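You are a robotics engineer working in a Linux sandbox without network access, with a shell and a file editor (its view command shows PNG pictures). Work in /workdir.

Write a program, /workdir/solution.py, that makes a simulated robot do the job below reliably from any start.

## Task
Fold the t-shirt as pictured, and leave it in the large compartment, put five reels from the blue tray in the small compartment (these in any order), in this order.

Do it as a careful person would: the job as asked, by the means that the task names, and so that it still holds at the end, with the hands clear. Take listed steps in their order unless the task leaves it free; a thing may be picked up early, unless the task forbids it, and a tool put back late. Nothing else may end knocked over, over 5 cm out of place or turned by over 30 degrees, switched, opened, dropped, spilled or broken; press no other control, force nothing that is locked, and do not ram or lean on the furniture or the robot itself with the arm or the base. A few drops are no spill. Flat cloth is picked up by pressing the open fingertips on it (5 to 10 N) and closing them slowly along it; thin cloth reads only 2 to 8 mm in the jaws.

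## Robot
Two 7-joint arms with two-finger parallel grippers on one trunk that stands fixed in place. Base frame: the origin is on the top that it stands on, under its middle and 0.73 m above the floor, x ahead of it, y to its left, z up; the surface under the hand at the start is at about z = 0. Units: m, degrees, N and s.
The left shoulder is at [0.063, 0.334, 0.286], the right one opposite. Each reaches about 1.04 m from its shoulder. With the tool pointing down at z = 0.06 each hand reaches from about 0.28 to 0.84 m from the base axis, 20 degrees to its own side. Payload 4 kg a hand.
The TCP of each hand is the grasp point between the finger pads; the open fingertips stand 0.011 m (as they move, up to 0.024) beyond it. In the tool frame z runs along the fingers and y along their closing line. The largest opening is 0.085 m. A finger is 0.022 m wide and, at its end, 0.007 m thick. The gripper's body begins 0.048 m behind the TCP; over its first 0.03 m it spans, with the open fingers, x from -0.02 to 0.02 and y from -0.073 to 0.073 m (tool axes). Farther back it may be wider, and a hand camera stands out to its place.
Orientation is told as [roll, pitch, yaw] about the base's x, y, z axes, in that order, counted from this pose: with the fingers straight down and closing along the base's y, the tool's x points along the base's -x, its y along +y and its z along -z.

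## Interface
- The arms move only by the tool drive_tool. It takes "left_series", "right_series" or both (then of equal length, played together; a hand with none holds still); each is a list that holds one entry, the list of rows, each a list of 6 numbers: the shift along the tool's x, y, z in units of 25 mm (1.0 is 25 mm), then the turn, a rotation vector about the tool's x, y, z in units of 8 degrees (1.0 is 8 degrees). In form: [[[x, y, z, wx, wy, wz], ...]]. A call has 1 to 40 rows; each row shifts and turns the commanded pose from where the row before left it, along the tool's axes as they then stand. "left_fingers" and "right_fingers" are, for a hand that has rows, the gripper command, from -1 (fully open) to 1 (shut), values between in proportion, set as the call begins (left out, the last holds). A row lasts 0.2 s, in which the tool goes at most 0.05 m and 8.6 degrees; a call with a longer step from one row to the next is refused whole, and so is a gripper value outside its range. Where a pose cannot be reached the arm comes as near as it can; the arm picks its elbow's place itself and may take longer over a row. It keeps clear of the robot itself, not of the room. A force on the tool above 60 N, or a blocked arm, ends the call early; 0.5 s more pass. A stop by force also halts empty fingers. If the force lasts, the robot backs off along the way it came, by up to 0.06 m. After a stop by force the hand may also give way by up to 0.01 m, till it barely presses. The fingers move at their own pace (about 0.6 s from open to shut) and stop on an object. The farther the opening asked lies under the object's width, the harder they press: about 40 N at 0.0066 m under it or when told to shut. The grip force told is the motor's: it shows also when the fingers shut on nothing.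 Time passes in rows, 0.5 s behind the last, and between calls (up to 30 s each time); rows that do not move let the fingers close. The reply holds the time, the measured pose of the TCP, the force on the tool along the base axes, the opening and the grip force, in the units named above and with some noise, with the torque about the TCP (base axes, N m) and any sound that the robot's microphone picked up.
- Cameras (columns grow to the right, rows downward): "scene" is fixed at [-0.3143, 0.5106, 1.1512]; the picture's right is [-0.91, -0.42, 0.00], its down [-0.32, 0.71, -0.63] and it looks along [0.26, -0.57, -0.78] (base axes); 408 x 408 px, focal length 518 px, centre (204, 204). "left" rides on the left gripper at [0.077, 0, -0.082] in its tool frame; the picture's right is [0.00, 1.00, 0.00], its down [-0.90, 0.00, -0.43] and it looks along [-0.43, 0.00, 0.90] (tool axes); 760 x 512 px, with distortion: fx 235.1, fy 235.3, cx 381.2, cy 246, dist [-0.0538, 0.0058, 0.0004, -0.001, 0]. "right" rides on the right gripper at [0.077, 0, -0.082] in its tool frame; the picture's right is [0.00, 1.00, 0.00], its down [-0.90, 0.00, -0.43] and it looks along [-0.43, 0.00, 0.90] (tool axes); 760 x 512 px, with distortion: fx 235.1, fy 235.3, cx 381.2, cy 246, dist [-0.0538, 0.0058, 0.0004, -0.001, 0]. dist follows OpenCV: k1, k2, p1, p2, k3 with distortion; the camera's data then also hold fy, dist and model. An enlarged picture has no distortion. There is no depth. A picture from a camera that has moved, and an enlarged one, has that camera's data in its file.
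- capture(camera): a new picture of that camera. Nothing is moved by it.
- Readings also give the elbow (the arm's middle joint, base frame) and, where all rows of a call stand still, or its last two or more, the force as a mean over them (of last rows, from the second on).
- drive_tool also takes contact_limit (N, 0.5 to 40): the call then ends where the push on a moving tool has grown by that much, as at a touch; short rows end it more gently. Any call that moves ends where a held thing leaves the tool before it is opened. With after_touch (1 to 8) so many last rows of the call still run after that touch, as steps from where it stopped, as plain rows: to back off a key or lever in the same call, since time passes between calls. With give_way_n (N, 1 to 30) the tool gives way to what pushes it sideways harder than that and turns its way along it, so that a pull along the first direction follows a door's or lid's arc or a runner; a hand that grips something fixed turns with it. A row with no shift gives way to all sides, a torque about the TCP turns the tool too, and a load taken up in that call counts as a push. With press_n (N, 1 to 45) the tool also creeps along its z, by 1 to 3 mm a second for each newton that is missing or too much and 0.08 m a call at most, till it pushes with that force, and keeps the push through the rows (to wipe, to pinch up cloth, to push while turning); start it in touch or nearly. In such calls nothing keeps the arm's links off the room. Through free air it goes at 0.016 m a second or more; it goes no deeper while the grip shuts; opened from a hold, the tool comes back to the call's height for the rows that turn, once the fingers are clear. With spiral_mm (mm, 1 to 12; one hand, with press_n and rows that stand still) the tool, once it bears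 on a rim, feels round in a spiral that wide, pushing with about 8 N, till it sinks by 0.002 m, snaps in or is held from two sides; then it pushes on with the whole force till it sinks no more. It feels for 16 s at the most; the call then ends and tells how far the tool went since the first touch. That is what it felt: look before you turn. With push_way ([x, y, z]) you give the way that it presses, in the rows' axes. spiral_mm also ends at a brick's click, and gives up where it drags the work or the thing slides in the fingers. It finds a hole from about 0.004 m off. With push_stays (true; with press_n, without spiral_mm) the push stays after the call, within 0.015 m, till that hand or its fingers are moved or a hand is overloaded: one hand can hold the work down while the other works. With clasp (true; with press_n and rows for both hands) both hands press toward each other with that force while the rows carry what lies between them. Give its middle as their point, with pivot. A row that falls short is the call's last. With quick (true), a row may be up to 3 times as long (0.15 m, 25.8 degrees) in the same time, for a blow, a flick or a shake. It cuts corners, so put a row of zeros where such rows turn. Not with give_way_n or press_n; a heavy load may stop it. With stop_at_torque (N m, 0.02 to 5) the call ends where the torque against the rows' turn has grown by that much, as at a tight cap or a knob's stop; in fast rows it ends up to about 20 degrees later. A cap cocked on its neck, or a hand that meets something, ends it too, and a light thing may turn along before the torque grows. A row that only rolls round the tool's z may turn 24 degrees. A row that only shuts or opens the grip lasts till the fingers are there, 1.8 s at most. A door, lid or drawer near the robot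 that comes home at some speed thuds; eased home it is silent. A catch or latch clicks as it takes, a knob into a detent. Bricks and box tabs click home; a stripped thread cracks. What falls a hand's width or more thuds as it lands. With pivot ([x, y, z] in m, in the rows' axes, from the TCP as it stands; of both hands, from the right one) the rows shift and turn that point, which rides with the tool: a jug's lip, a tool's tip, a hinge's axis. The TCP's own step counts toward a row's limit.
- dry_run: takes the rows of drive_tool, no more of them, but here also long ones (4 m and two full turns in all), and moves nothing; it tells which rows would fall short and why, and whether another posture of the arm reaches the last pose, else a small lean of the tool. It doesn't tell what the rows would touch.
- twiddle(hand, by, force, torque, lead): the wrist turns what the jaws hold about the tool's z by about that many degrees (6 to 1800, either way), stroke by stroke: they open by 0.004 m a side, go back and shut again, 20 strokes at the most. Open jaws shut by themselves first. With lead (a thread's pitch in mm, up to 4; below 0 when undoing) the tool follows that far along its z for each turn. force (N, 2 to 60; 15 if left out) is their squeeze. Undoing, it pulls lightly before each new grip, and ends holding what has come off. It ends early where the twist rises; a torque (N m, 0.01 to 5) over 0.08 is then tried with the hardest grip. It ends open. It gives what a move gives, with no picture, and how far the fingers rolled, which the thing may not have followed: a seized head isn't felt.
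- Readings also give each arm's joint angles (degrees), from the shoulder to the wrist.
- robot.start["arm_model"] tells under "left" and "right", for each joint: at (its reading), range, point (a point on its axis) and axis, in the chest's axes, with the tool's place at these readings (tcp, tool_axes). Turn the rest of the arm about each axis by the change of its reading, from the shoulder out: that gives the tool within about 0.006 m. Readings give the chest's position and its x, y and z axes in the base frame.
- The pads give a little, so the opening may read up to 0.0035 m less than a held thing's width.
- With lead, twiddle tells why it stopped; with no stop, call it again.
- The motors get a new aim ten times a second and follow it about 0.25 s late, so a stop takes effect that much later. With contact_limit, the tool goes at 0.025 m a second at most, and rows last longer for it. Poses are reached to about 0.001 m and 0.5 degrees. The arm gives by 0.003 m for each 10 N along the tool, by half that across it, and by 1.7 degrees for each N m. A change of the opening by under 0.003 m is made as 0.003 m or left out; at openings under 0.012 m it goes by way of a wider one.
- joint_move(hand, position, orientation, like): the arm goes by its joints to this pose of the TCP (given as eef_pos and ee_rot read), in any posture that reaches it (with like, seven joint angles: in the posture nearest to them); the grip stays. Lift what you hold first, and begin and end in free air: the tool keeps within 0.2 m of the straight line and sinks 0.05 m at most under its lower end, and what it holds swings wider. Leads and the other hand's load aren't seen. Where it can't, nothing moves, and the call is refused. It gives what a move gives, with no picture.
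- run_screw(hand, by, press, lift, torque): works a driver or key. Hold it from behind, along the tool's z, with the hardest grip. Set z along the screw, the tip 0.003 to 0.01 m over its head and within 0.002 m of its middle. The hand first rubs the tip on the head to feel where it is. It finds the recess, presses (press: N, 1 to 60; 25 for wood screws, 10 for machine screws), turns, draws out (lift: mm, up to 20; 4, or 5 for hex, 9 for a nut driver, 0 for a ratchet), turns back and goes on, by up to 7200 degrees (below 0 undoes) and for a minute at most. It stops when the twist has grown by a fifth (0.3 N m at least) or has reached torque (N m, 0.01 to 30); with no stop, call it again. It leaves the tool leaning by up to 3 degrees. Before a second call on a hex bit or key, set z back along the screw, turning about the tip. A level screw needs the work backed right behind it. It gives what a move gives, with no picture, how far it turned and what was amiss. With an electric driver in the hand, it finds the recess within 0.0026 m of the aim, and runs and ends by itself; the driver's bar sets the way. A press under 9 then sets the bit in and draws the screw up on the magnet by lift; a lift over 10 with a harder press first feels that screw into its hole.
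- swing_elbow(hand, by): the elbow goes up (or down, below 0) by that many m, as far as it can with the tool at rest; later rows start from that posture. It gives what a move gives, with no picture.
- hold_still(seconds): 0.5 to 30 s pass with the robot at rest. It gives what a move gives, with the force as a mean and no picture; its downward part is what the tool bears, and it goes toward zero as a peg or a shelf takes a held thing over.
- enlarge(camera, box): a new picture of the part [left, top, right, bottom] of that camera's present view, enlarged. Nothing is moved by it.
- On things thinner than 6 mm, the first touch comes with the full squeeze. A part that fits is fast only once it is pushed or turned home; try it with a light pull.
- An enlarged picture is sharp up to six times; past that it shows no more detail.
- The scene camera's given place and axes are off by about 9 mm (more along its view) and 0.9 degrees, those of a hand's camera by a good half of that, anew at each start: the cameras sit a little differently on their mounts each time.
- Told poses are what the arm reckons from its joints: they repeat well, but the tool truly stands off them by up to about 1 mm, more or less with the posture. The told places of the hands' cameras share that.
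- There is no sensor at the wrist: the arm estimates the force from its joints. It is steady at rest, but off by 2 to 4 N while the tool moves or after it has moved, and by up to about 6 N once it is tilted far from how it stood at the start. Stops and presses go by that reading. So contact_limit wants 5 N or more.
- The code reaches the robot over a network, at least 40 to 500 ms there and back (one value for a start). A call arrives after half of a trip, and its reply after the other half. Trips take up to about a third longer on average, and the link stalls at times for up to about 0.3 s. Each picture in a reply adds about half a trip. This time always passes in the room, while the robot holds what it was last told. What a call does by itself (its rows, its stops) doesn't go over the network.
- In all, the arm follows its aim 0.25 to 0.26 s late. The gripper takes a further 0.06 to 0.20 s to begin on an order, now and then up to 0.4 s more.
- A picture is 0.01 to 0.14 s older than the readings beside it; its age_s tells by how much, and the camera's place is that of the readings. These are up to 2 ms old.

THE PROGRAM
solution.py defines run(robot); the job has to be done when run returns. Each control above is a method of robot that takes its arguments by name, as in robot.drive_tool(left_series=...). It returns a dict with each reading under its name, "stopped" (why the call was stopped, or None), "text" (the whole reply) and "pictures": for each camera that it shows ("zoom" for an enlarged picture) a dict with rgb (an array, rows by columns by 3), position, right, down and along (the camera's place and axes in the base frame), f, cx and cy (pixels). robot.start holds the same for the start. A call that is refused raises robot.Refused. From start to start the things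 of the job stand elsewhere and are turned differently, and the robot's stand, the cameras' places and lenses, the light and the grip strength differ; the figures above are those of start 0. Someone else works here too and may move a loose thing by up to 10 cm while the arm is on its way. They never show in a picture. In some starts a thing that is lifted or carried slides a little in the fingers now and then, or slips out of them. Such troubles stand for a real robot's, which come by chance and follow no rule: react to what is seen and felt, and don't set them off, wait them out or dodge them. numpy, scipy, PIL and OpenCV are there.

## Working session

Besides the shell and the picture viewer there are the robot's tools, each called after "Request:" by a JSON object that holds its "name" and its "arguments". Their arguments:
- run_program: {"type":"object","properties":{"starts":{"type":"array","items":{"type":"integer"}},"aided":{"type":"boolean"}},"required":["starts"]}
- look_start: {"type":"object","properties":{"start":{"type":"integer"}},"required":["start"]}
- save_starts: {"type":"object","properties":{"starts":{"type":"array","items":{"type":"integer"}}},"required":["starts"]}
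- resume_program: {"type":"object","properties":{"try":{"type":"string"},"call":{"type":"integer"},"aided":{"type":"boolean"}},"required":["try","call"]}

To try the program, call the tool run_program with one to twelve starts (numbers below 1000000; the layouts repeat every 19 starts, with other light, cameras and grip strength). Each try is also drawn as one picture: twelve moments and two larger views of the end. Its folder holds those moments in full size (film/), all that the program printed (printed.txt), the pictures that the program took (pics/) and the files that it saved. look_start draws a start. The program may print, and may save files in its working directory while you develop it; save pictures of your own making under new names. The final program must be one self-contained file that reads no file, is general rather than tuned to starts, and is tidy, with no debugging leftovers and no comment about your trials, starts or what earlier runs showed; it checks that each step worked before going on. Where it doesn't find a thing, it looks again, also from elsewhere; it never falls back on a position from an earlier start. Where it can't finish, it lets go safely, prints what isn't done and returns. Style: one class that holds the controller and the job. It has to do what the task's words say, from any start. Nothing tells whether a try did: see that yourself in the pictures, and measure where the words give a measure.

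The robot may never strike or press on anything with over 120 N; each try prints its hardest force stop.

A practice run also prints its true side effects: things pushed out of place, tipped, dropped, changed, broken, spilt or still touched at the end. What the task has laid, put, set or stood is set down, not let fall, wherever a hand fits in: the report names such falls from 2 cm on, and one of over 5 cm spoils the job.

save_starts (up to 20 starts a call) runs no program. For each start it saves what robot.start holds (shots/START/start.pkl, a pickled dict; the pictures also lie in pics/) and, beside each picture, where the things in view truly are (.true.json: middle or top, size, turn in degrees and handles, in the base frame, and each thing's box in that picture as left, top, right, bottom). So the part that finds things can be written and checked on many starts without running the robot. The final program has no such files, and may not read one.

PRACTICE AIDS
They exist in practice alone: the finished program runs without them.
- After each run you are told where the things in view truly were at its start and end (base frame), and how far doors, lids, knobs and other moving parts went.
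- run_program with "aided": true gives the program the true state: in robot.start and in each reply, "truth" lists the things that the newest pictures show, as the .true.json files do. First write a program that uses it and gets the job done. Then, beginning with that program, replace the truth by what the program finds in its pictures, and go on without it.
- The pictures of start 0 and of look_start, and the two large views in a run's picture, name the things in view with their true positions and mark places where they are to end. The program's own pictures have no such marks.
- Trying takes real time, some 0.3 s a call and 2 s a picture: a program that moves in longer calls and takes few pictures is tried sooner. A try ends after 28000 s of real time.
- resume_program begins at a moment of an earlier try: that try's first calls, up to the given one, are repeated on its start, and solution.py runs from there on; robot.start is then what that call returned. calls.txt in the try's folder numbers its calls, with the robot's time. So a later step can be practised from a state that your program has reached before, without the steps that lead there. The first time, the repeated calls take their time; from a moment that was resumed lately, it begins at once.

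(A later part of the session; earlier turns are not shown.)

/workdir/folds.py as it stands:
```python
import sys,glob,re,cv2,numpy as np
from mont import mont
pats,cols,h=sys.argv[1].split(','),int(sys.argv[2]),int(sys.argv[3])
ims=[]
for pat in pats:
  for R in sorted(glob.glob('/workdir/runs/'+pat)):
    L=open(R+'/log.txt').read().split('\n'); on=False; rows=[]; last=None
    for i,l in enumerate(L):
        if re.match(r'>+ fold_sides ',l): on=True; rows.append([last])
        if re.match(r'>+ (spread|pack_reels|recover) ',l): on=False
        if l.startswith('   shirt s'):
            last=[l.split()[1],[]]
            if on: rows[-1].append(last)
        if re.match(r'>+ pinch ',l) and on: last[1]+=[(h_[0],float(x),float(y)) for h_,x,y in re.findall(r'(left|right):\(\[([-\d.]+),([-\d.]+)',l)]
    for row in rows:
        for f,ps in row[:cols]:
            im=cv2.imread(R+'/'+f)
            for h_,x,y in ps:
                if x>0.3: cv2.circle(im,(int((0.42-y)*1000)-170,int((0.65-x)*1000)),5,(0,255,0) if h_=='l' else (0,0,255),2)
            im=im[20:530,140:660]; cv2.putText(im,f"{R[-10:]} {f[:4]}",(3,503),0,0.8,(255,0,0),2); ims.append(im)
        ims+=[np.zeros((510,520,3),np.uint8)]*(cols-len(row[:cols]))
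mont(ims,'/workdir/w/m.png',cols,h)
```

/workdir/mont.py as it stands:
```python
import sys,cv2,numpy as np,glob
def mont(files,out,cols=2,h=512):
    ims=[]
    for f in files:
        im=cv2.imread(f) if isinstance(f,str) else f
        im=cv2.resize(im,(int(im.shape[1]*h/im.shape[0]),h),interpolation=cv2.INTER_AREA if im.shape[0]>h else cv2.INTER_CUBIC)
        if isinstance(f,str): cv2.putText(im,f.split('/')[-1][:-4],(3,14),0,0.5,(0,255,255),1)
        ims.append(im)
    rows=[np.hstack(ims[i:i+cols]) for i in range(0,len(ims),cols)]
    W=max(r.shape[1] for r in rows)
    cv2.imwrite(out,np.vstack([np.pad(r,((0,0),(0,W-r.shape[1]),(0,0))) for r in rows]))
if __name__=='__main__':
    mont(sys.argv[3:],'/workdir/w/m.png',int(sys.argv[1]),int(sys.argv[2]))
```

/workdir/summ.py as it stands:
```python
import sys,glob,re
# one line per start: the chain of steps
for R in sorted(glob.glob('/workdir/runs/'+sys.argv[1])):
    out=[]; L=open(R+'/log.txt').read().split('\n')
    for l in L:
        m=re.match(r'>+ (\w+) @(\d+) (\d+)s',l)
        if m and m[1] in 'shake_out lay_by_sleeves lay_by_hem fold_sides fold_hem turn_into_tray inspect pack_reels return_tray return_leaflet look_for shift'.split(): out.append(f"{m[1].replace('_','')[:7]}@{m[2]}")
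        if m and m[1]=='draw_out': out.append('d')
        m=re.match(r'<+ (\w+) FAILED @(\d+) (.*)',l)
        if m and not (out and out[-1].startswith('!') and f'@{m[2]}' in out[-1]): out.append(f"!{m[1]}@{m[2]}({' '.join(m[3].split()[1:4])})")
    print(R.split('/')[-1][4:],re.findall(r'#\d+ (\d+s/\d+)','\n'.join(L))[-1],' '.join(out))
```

```bash
cd /workdir; python summ.py '025*'; python summ.py '026*'
```

```text
start31 616s/3844 shakeou@45 d d shakeou@73 d d laybyhe@111 laybyhe@124 laybyhe@138 laybyhe@151 laybyhe@164 shakeou@177 d !spread@202(shirt would not) returnl@205 lookfor@228
start32 616s/4417 shakeou@45 d d !draw_out@60(in row 8) d shakeou@70 d laybyhe@88 laybyhe@101 laybyhe@111 laybyhe@125 shakeou@138 d !draw_out@142(arm fell short) d shakeou@151 d d d d d shakeou@213 d !spread@226(shirt would not) returnl@229
start33 442s/3317 shakeou@44 d d d d laybyhe@104 laybyhe@117 laybyhe@130 foldsid@144 foldhem@180 !fold_hem@187(strip has moved) !put_down_cloth@188(arm fell short) !put_down_cloth@189(arm fell short) !put_down_cloth@190(arm fell short)
start34 393s/2633 shakeou@45 d d laybyhe@84 laybyhe@97 laybyhe@107 laybyhe@121 laybyhe@134 foldsid@148 !fold_sides@166(first side did)
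start35 476s/3356 shakeou@44 d d laybyhe@82 laybyhe@95 laybyhe@108 foldsid@122 foldhem@158 turnint@173 inspect@207
start36 403s/2801 shakeou@45 d d laybyhe@83 laybyhe@96 laybyhe@109 foldsid@122 foldhem@158 !pinch@163(left hand has)
start37 629s/4160 shakeou@44 d d laybyhe@83 laybyhe@96 laybyhe@109 laybyhe@122 laybyhe@136 shakeou@149 d d !take_sleeves@177(corner of the) shakeou@181 d d !spread@205(shirt would not) returnl@208 lookfor@232 lookfor@239 lookfor@245 lookfor@251 !slide_leaflet@255(leaflet is not)
start38 326s/2182 shakeou@44 d d laybyhe@83 laybyhe@96 laybyhe@109 laybyhe@123 foldsid@136 !pinch@140(left hand has)
start39 590s/4021 shakeou@45 d d shakeou@73 d d shakeou@101 d d shakeou@129 d d shakeou@157 d !take_sleeves@175(corner of the) shakeou@179 d d shakeou@207 d !spread@220(shirt would not) returnl@223 lookfor@236 lookfor@242 lookfor@248 lookfor@254 !slide_leaflet@258(leaflet is not)
start40 488s/3325 shakeou@45 d d laybyhe@83 laybyhe@96 laybyhe@109 laybyhe@123 laybyhe@136 shakeou@149 d laybyhe@177 foldsid@190 !fold_sides@208(first side did)
start41 577s/4054 shakeou@45 d d !take_sleeves@73(corner of the) shakeou@77 d shakeou@95 d shakeou@112 d shakeou@130 d shakeou@147 d shakeou@175 d d laybyhe@203 !spread@213(shirt would not) returnl@216
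start42 638s/4182 shakeou@45 d d shakeou@84 d laybyhe@112 laybyhe@125 laybyhe@135 !lay_by_hem@140(in row 4) d shakeou@150 d d shakeou@188 d shakeou@206 d !spread@220(shirt would not) returnl@223 lookfor@236 lookfor@242 lookfor@248 lookfor@254 !slide_leaflet@258(leaflet is not)
start43 804s/5112 shakeou@47 d d shakeou@75 d shakeou@92 d laybysl@106 laybyhe@116 foldsid@127 !fold_sides@163(sides did not) shakeou@170 d d shakeou@198 d shakeou@216 d shakeou@234 d laybyhe@248 foldsid@260 !fold_sides@296(sides did not) !spread@297(shirt would not) returnl@298 lookfor@321 lookfor@331 lookfor@340 lookfor@349 !slide_leaflet@356(leaflet is not)
start44 686s/3498 shakeou@48 d d laybyhe@73 foldsid@84 !fold_side@93(corner of the) shakeou@102 d shakeou@120 d laybyhe@135 foldsid@146 foldhem@178 turnint@191 inspect@225 packree@229 returnt@294 returnl@305
start45 738s/5610 shakeou@48 d shakeou@66 d d shakeou@94 d d shakeou@122 d d shakeou@150 d shakeou@168 d shakeou@185 d d d laybyhe@221 shakeou@236 d d shakeou@263 d !spread@273(shirt would not) returnl@276 lookfor@289 lookfor@295 lookfor@301 lookfor@307 !slide_leaflet@311(leaflet is not)
start46 776s/5778 shakeou@48 d shakeou@66 d d shakeou@94 d shakeou@111 d shakeou@129 d d shakeou@157 d shakeou@175 d d shakeou@203 d shakeou@220 d shakeou@238 d shakeou@256 d shakeou@273 d !spread@283(shirt would not) returnl@286 lookfor@310 lookfor@317 lookfor@323 lookfor@329 !slide_leaflet@333(leaflet is not)
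start47 847s/4728 shakeou@48 d laybysl@63 laybyhe@73 foldsid@84 !fold_sides@102(first side did) shakeou@109 d laybysl@124 laybyhe@134 foldsid@145 !fold_side@168(left hand has) shakeou@178 d laybysl@193 laybyhe@203 foldsid@214 foldhem@250 turnint@264 inspect@298 packree@302 returnt@367 returnl@378
start48 760s/4906 shakeou@48 d laybysl@63 laybyhe@73 foldsid@84 foldhem@120 turnint@135 inspect@169 d shakeou@202 d d shakeou@228 d laybysl@241 laybyhe@251 foldsid@262 !fold_sides@298(sides did not) !spread@299(shirt would not) returnt@300 returnl@303 lookfor@326 lookfor@333 lookfor@339 lookfor@345 !slide_leaflet@349(leaflet is not)
start49 766s/4723 shakeou@48 d laybysl@63 laybyhe@73 foldsid@84 !fold_sides@102(first side did) shakeou@109 d laybysl@124 laybyhe@134 foldsid@145 !fold_sides@181(sides did not) shakeou@188 d d laybysl@213 laybyhe@223 foldsid@234 !fold_sides@270(sides did not) !spread@271(shirt would not) returnl@272 lookfor@295 lookfor@302 lookfor@308 lookfor@314 !slide_leaflet@318(leaflet is not)
start50 756s/6049 shakeou@48 d shakeou@66 d d d shakeou@105 d laybysl@119 shakeou@132 d shakeou@150 d shakeou@167 d shakeou@184 d shakeou@201 d shakeou@218 d shakeou@235 d shakeou@252 d shakeou@269 d !spread@279(shirt would not) returnl@282 lookfor@306 lookfor@313 lookfor@319 lookfor@325 !slide_leaflet@329(leaflet is not)
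start51 762s/5374 shakeou@48 d shakeou@66 d shakeou@83 d shakeou@100 d d shakeou@128 d shakeou@145 d d d d shakeou@195 d d d shakeou@234 d laybysl@253 laybyhe@263 !spread@271(shirt would not) returnl@274 lookfor@297 lookfor@304 lookfor@310 lookfor@316 !slide_leaflet@320(leaflet is not)
start52 783s/5705 shakeou@48 d d shakeou@76 d laybysl@91 laybyhe@101 shakeou@116 d d shakeou@143 d d laybysl@168 laybyhe@178 shakeou@193 d d shakeou@220 d shakeou@237 d d d !spread@269(shirt would not) returnl@272 lookfor@296 lookfor@303 lookfor@309 lookfor@315 !slide_leaflet@319(leaflet is not)
start53 755s/5806 shakeou@48 d laybysl@63 laybyhe@73 foldsid@84 !fold_sides@120(sides did not) shakeou@127 d !set_upright@134(was refused: it) shakeou@142 d d shakeou@169 d shakeou@187 d d shakeou@215 d shakeou@233 d d laybyhe@258 !spread@266(shirt would not) returnl@269 lookfor@292 lookfor@302 lookfor@311 lookfor@320 !slide_leaflet@327(leaflet is not)
start54 515s/2346 shakeou@47 d d laybyhe@72 foldsid@83 foldhem@119 turnint@133 inspect@167 packree@171 returnt@236 returnl@247
```

View /workdir/w/m.png

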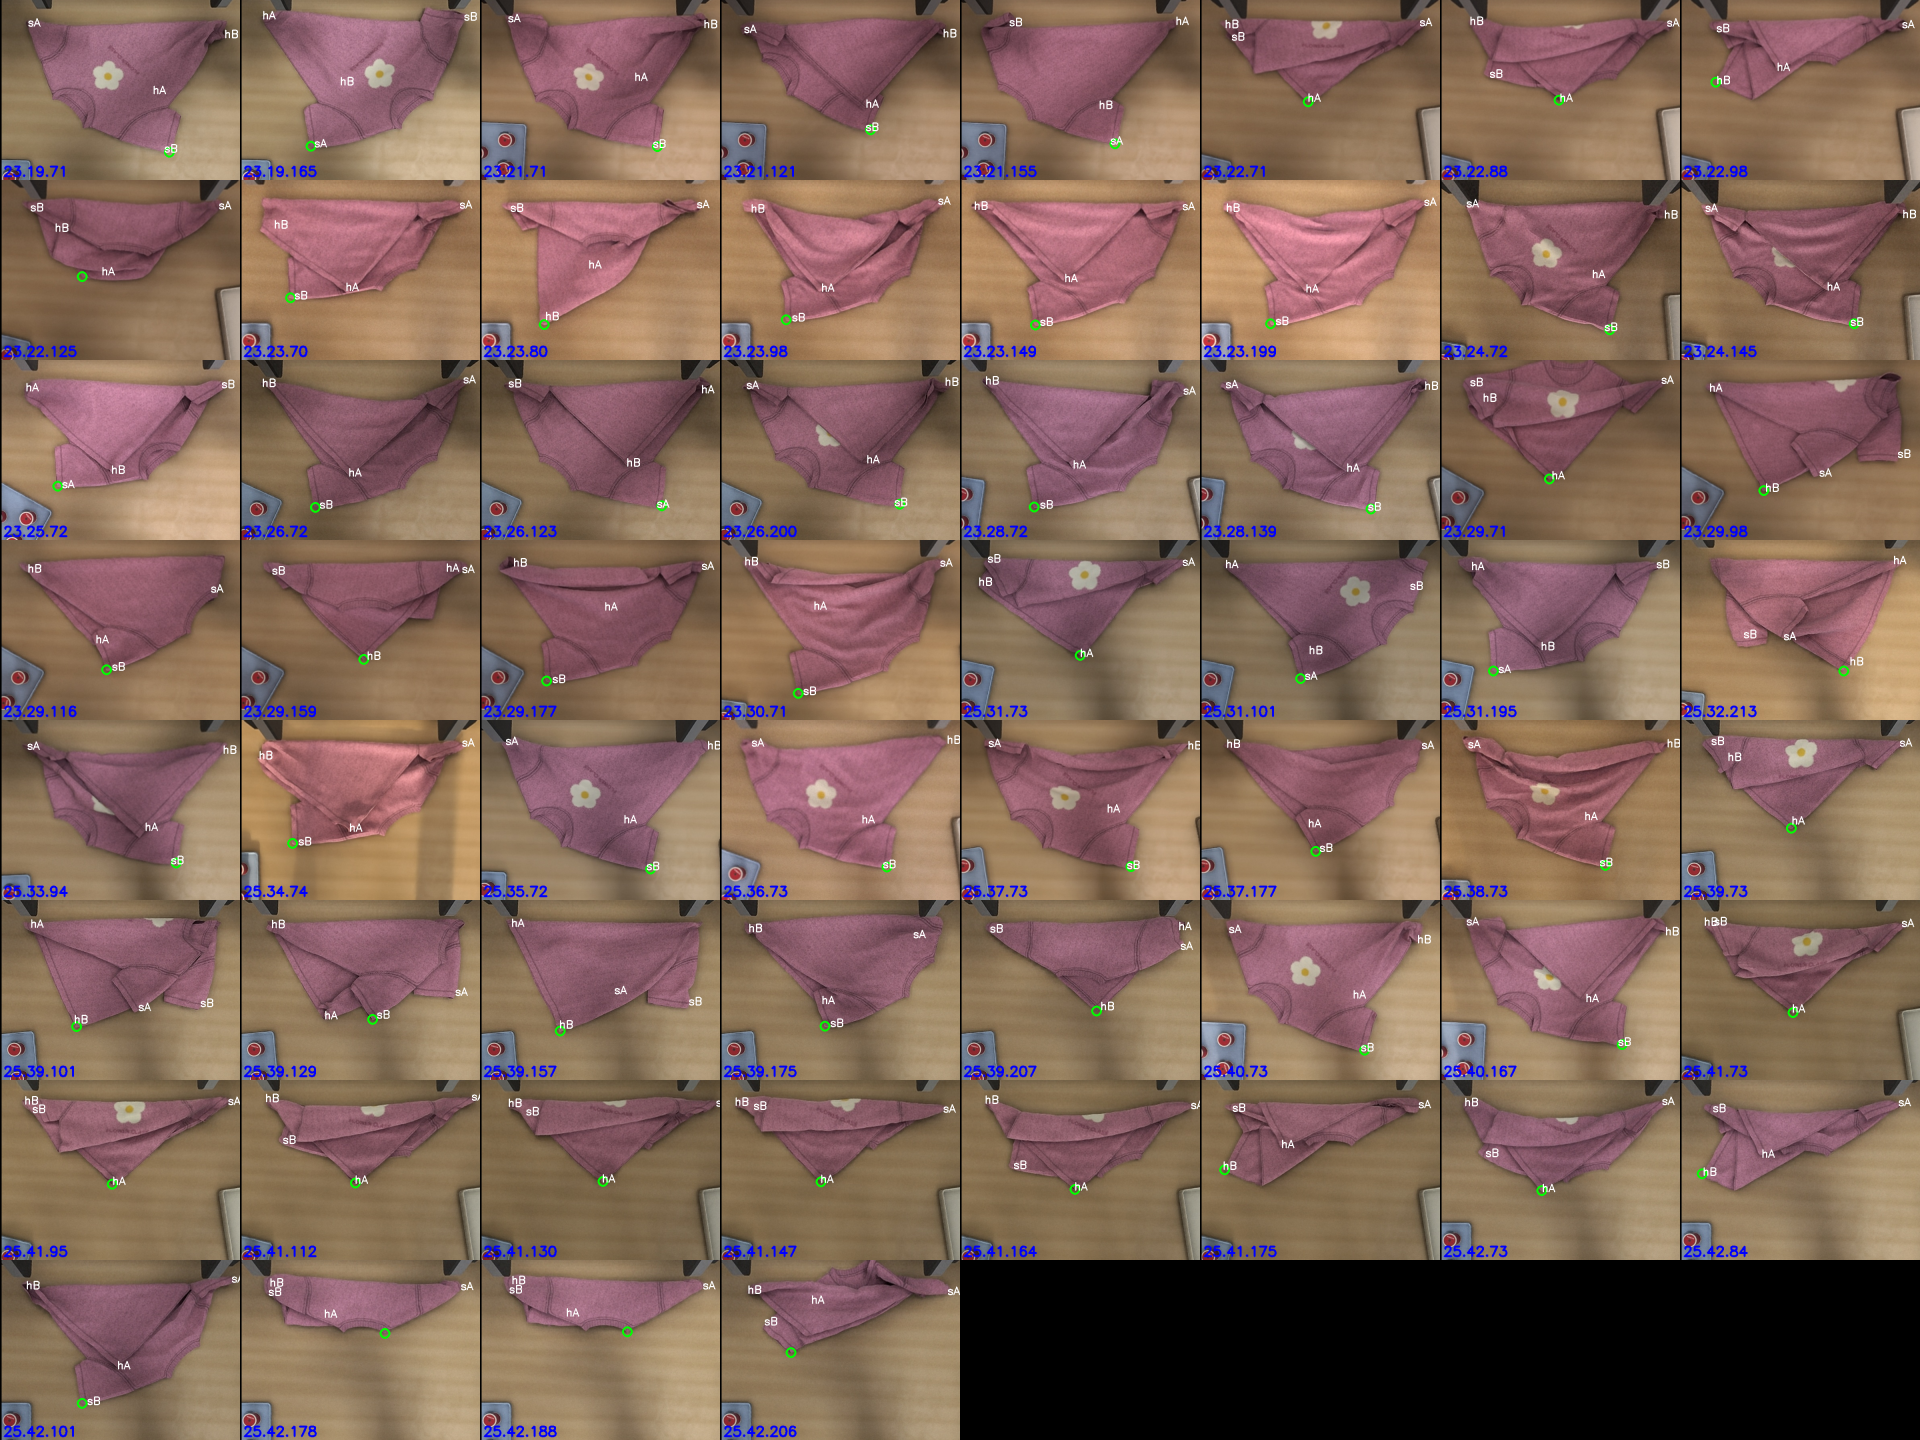

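View /workdir/w/m2.png

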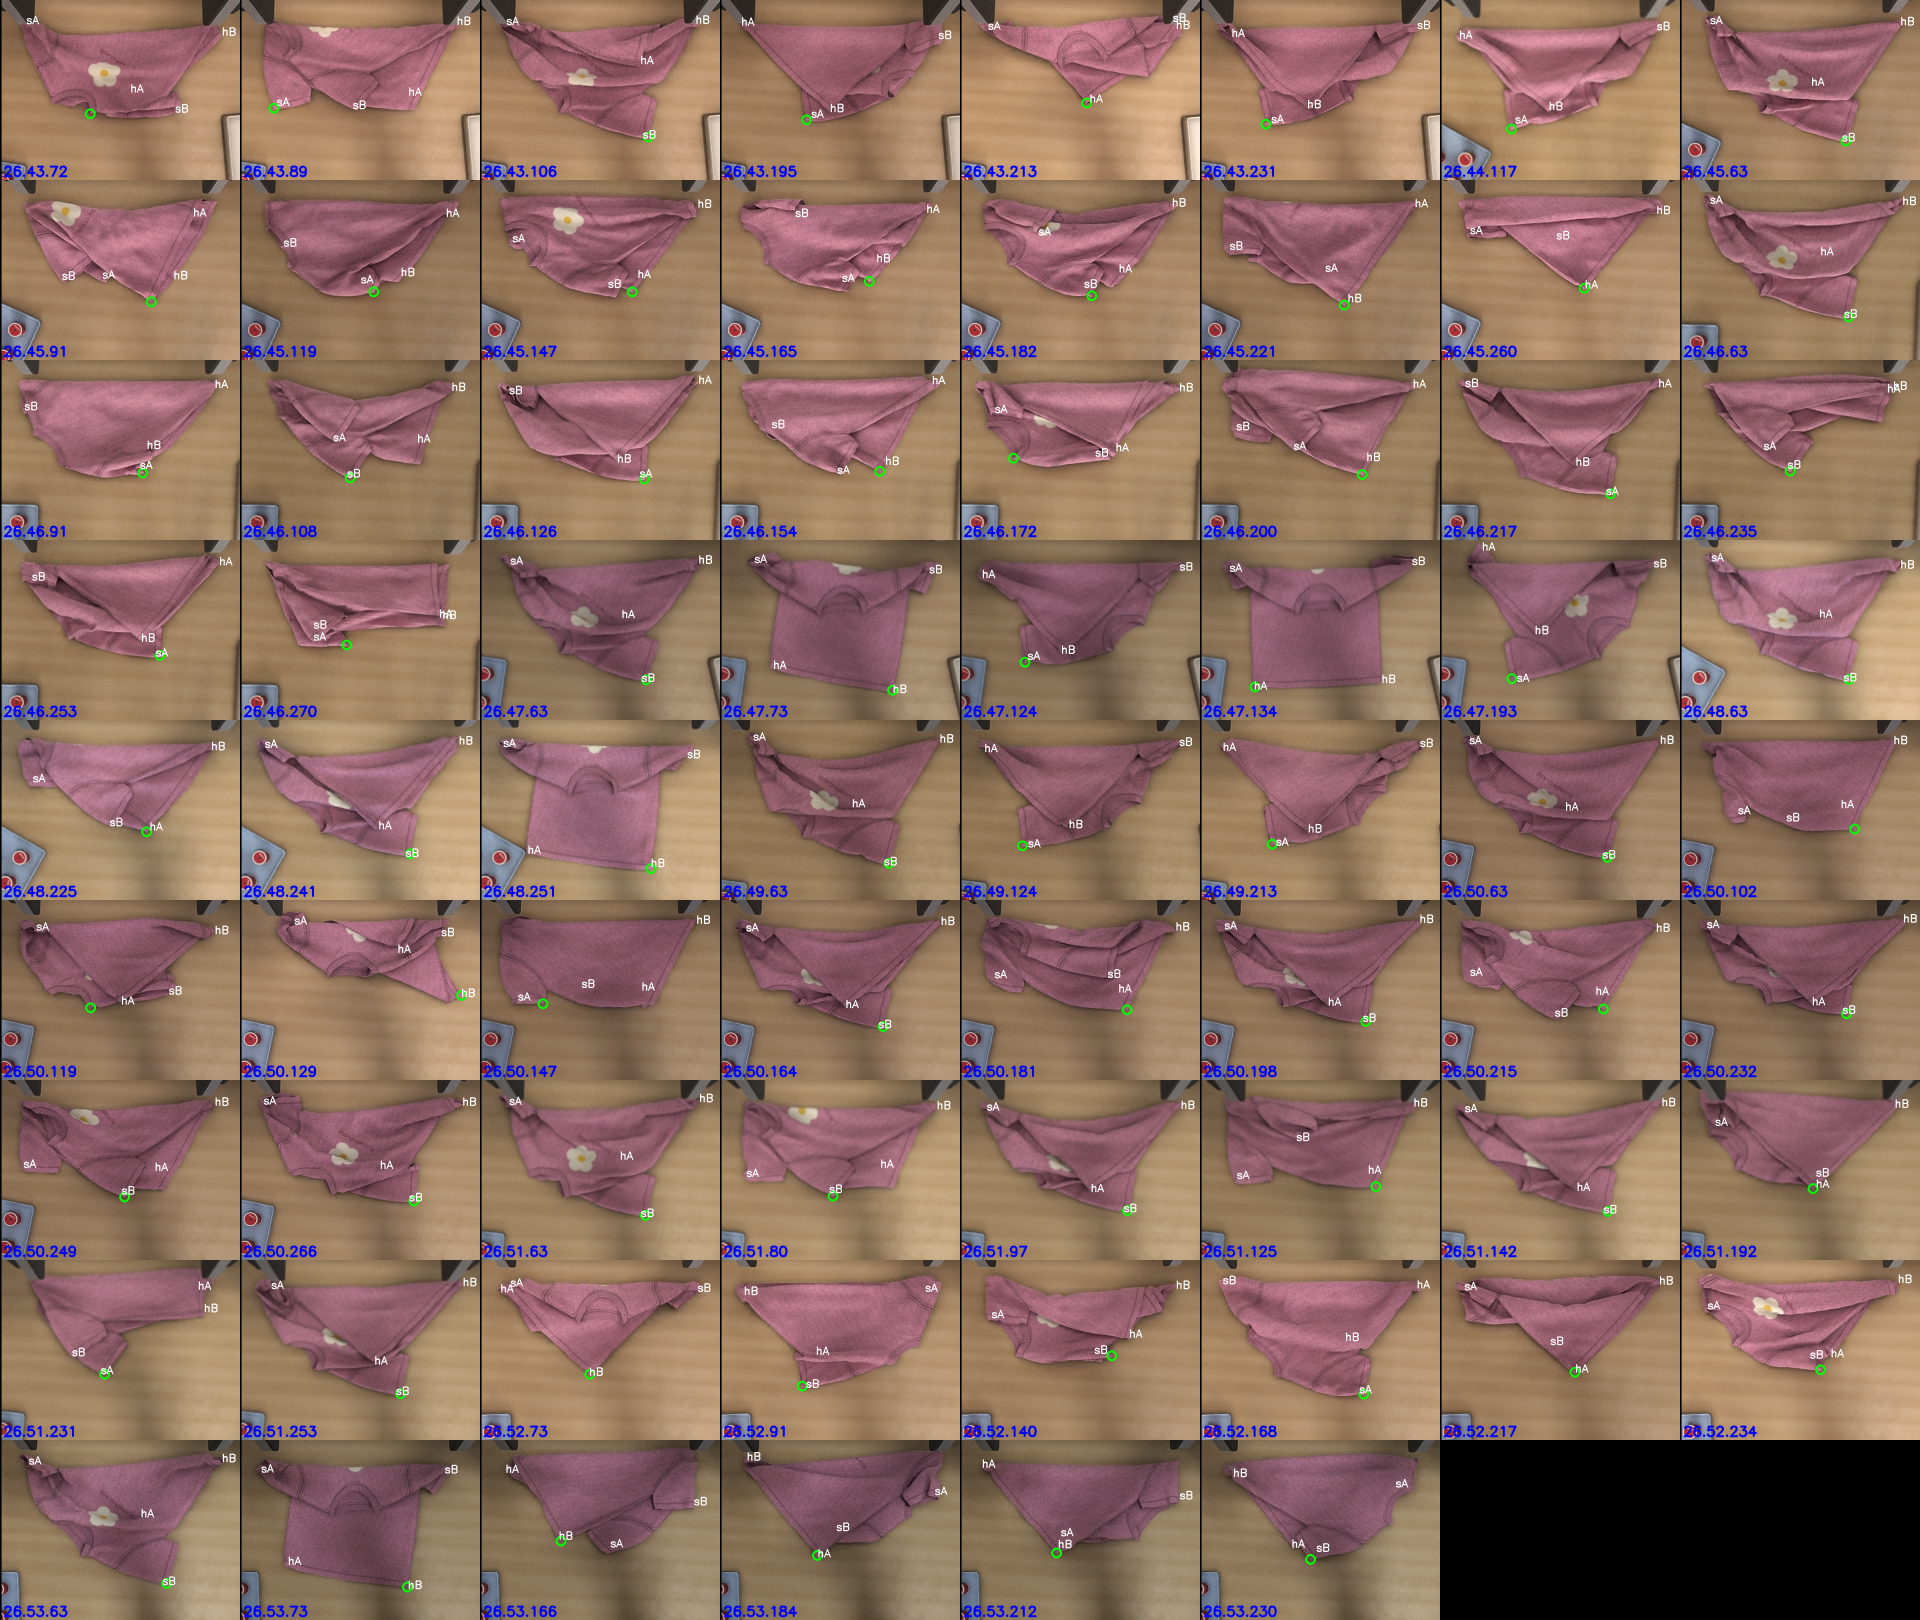

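```bash
cd /workdir; python folds.py '026_start4[3-7]' 5 300; python - <<'E'
import cv2; print(cv2.imread('/workdir/w/m.png').shape)
E
```

```text
(2100, 1525, 3)
```

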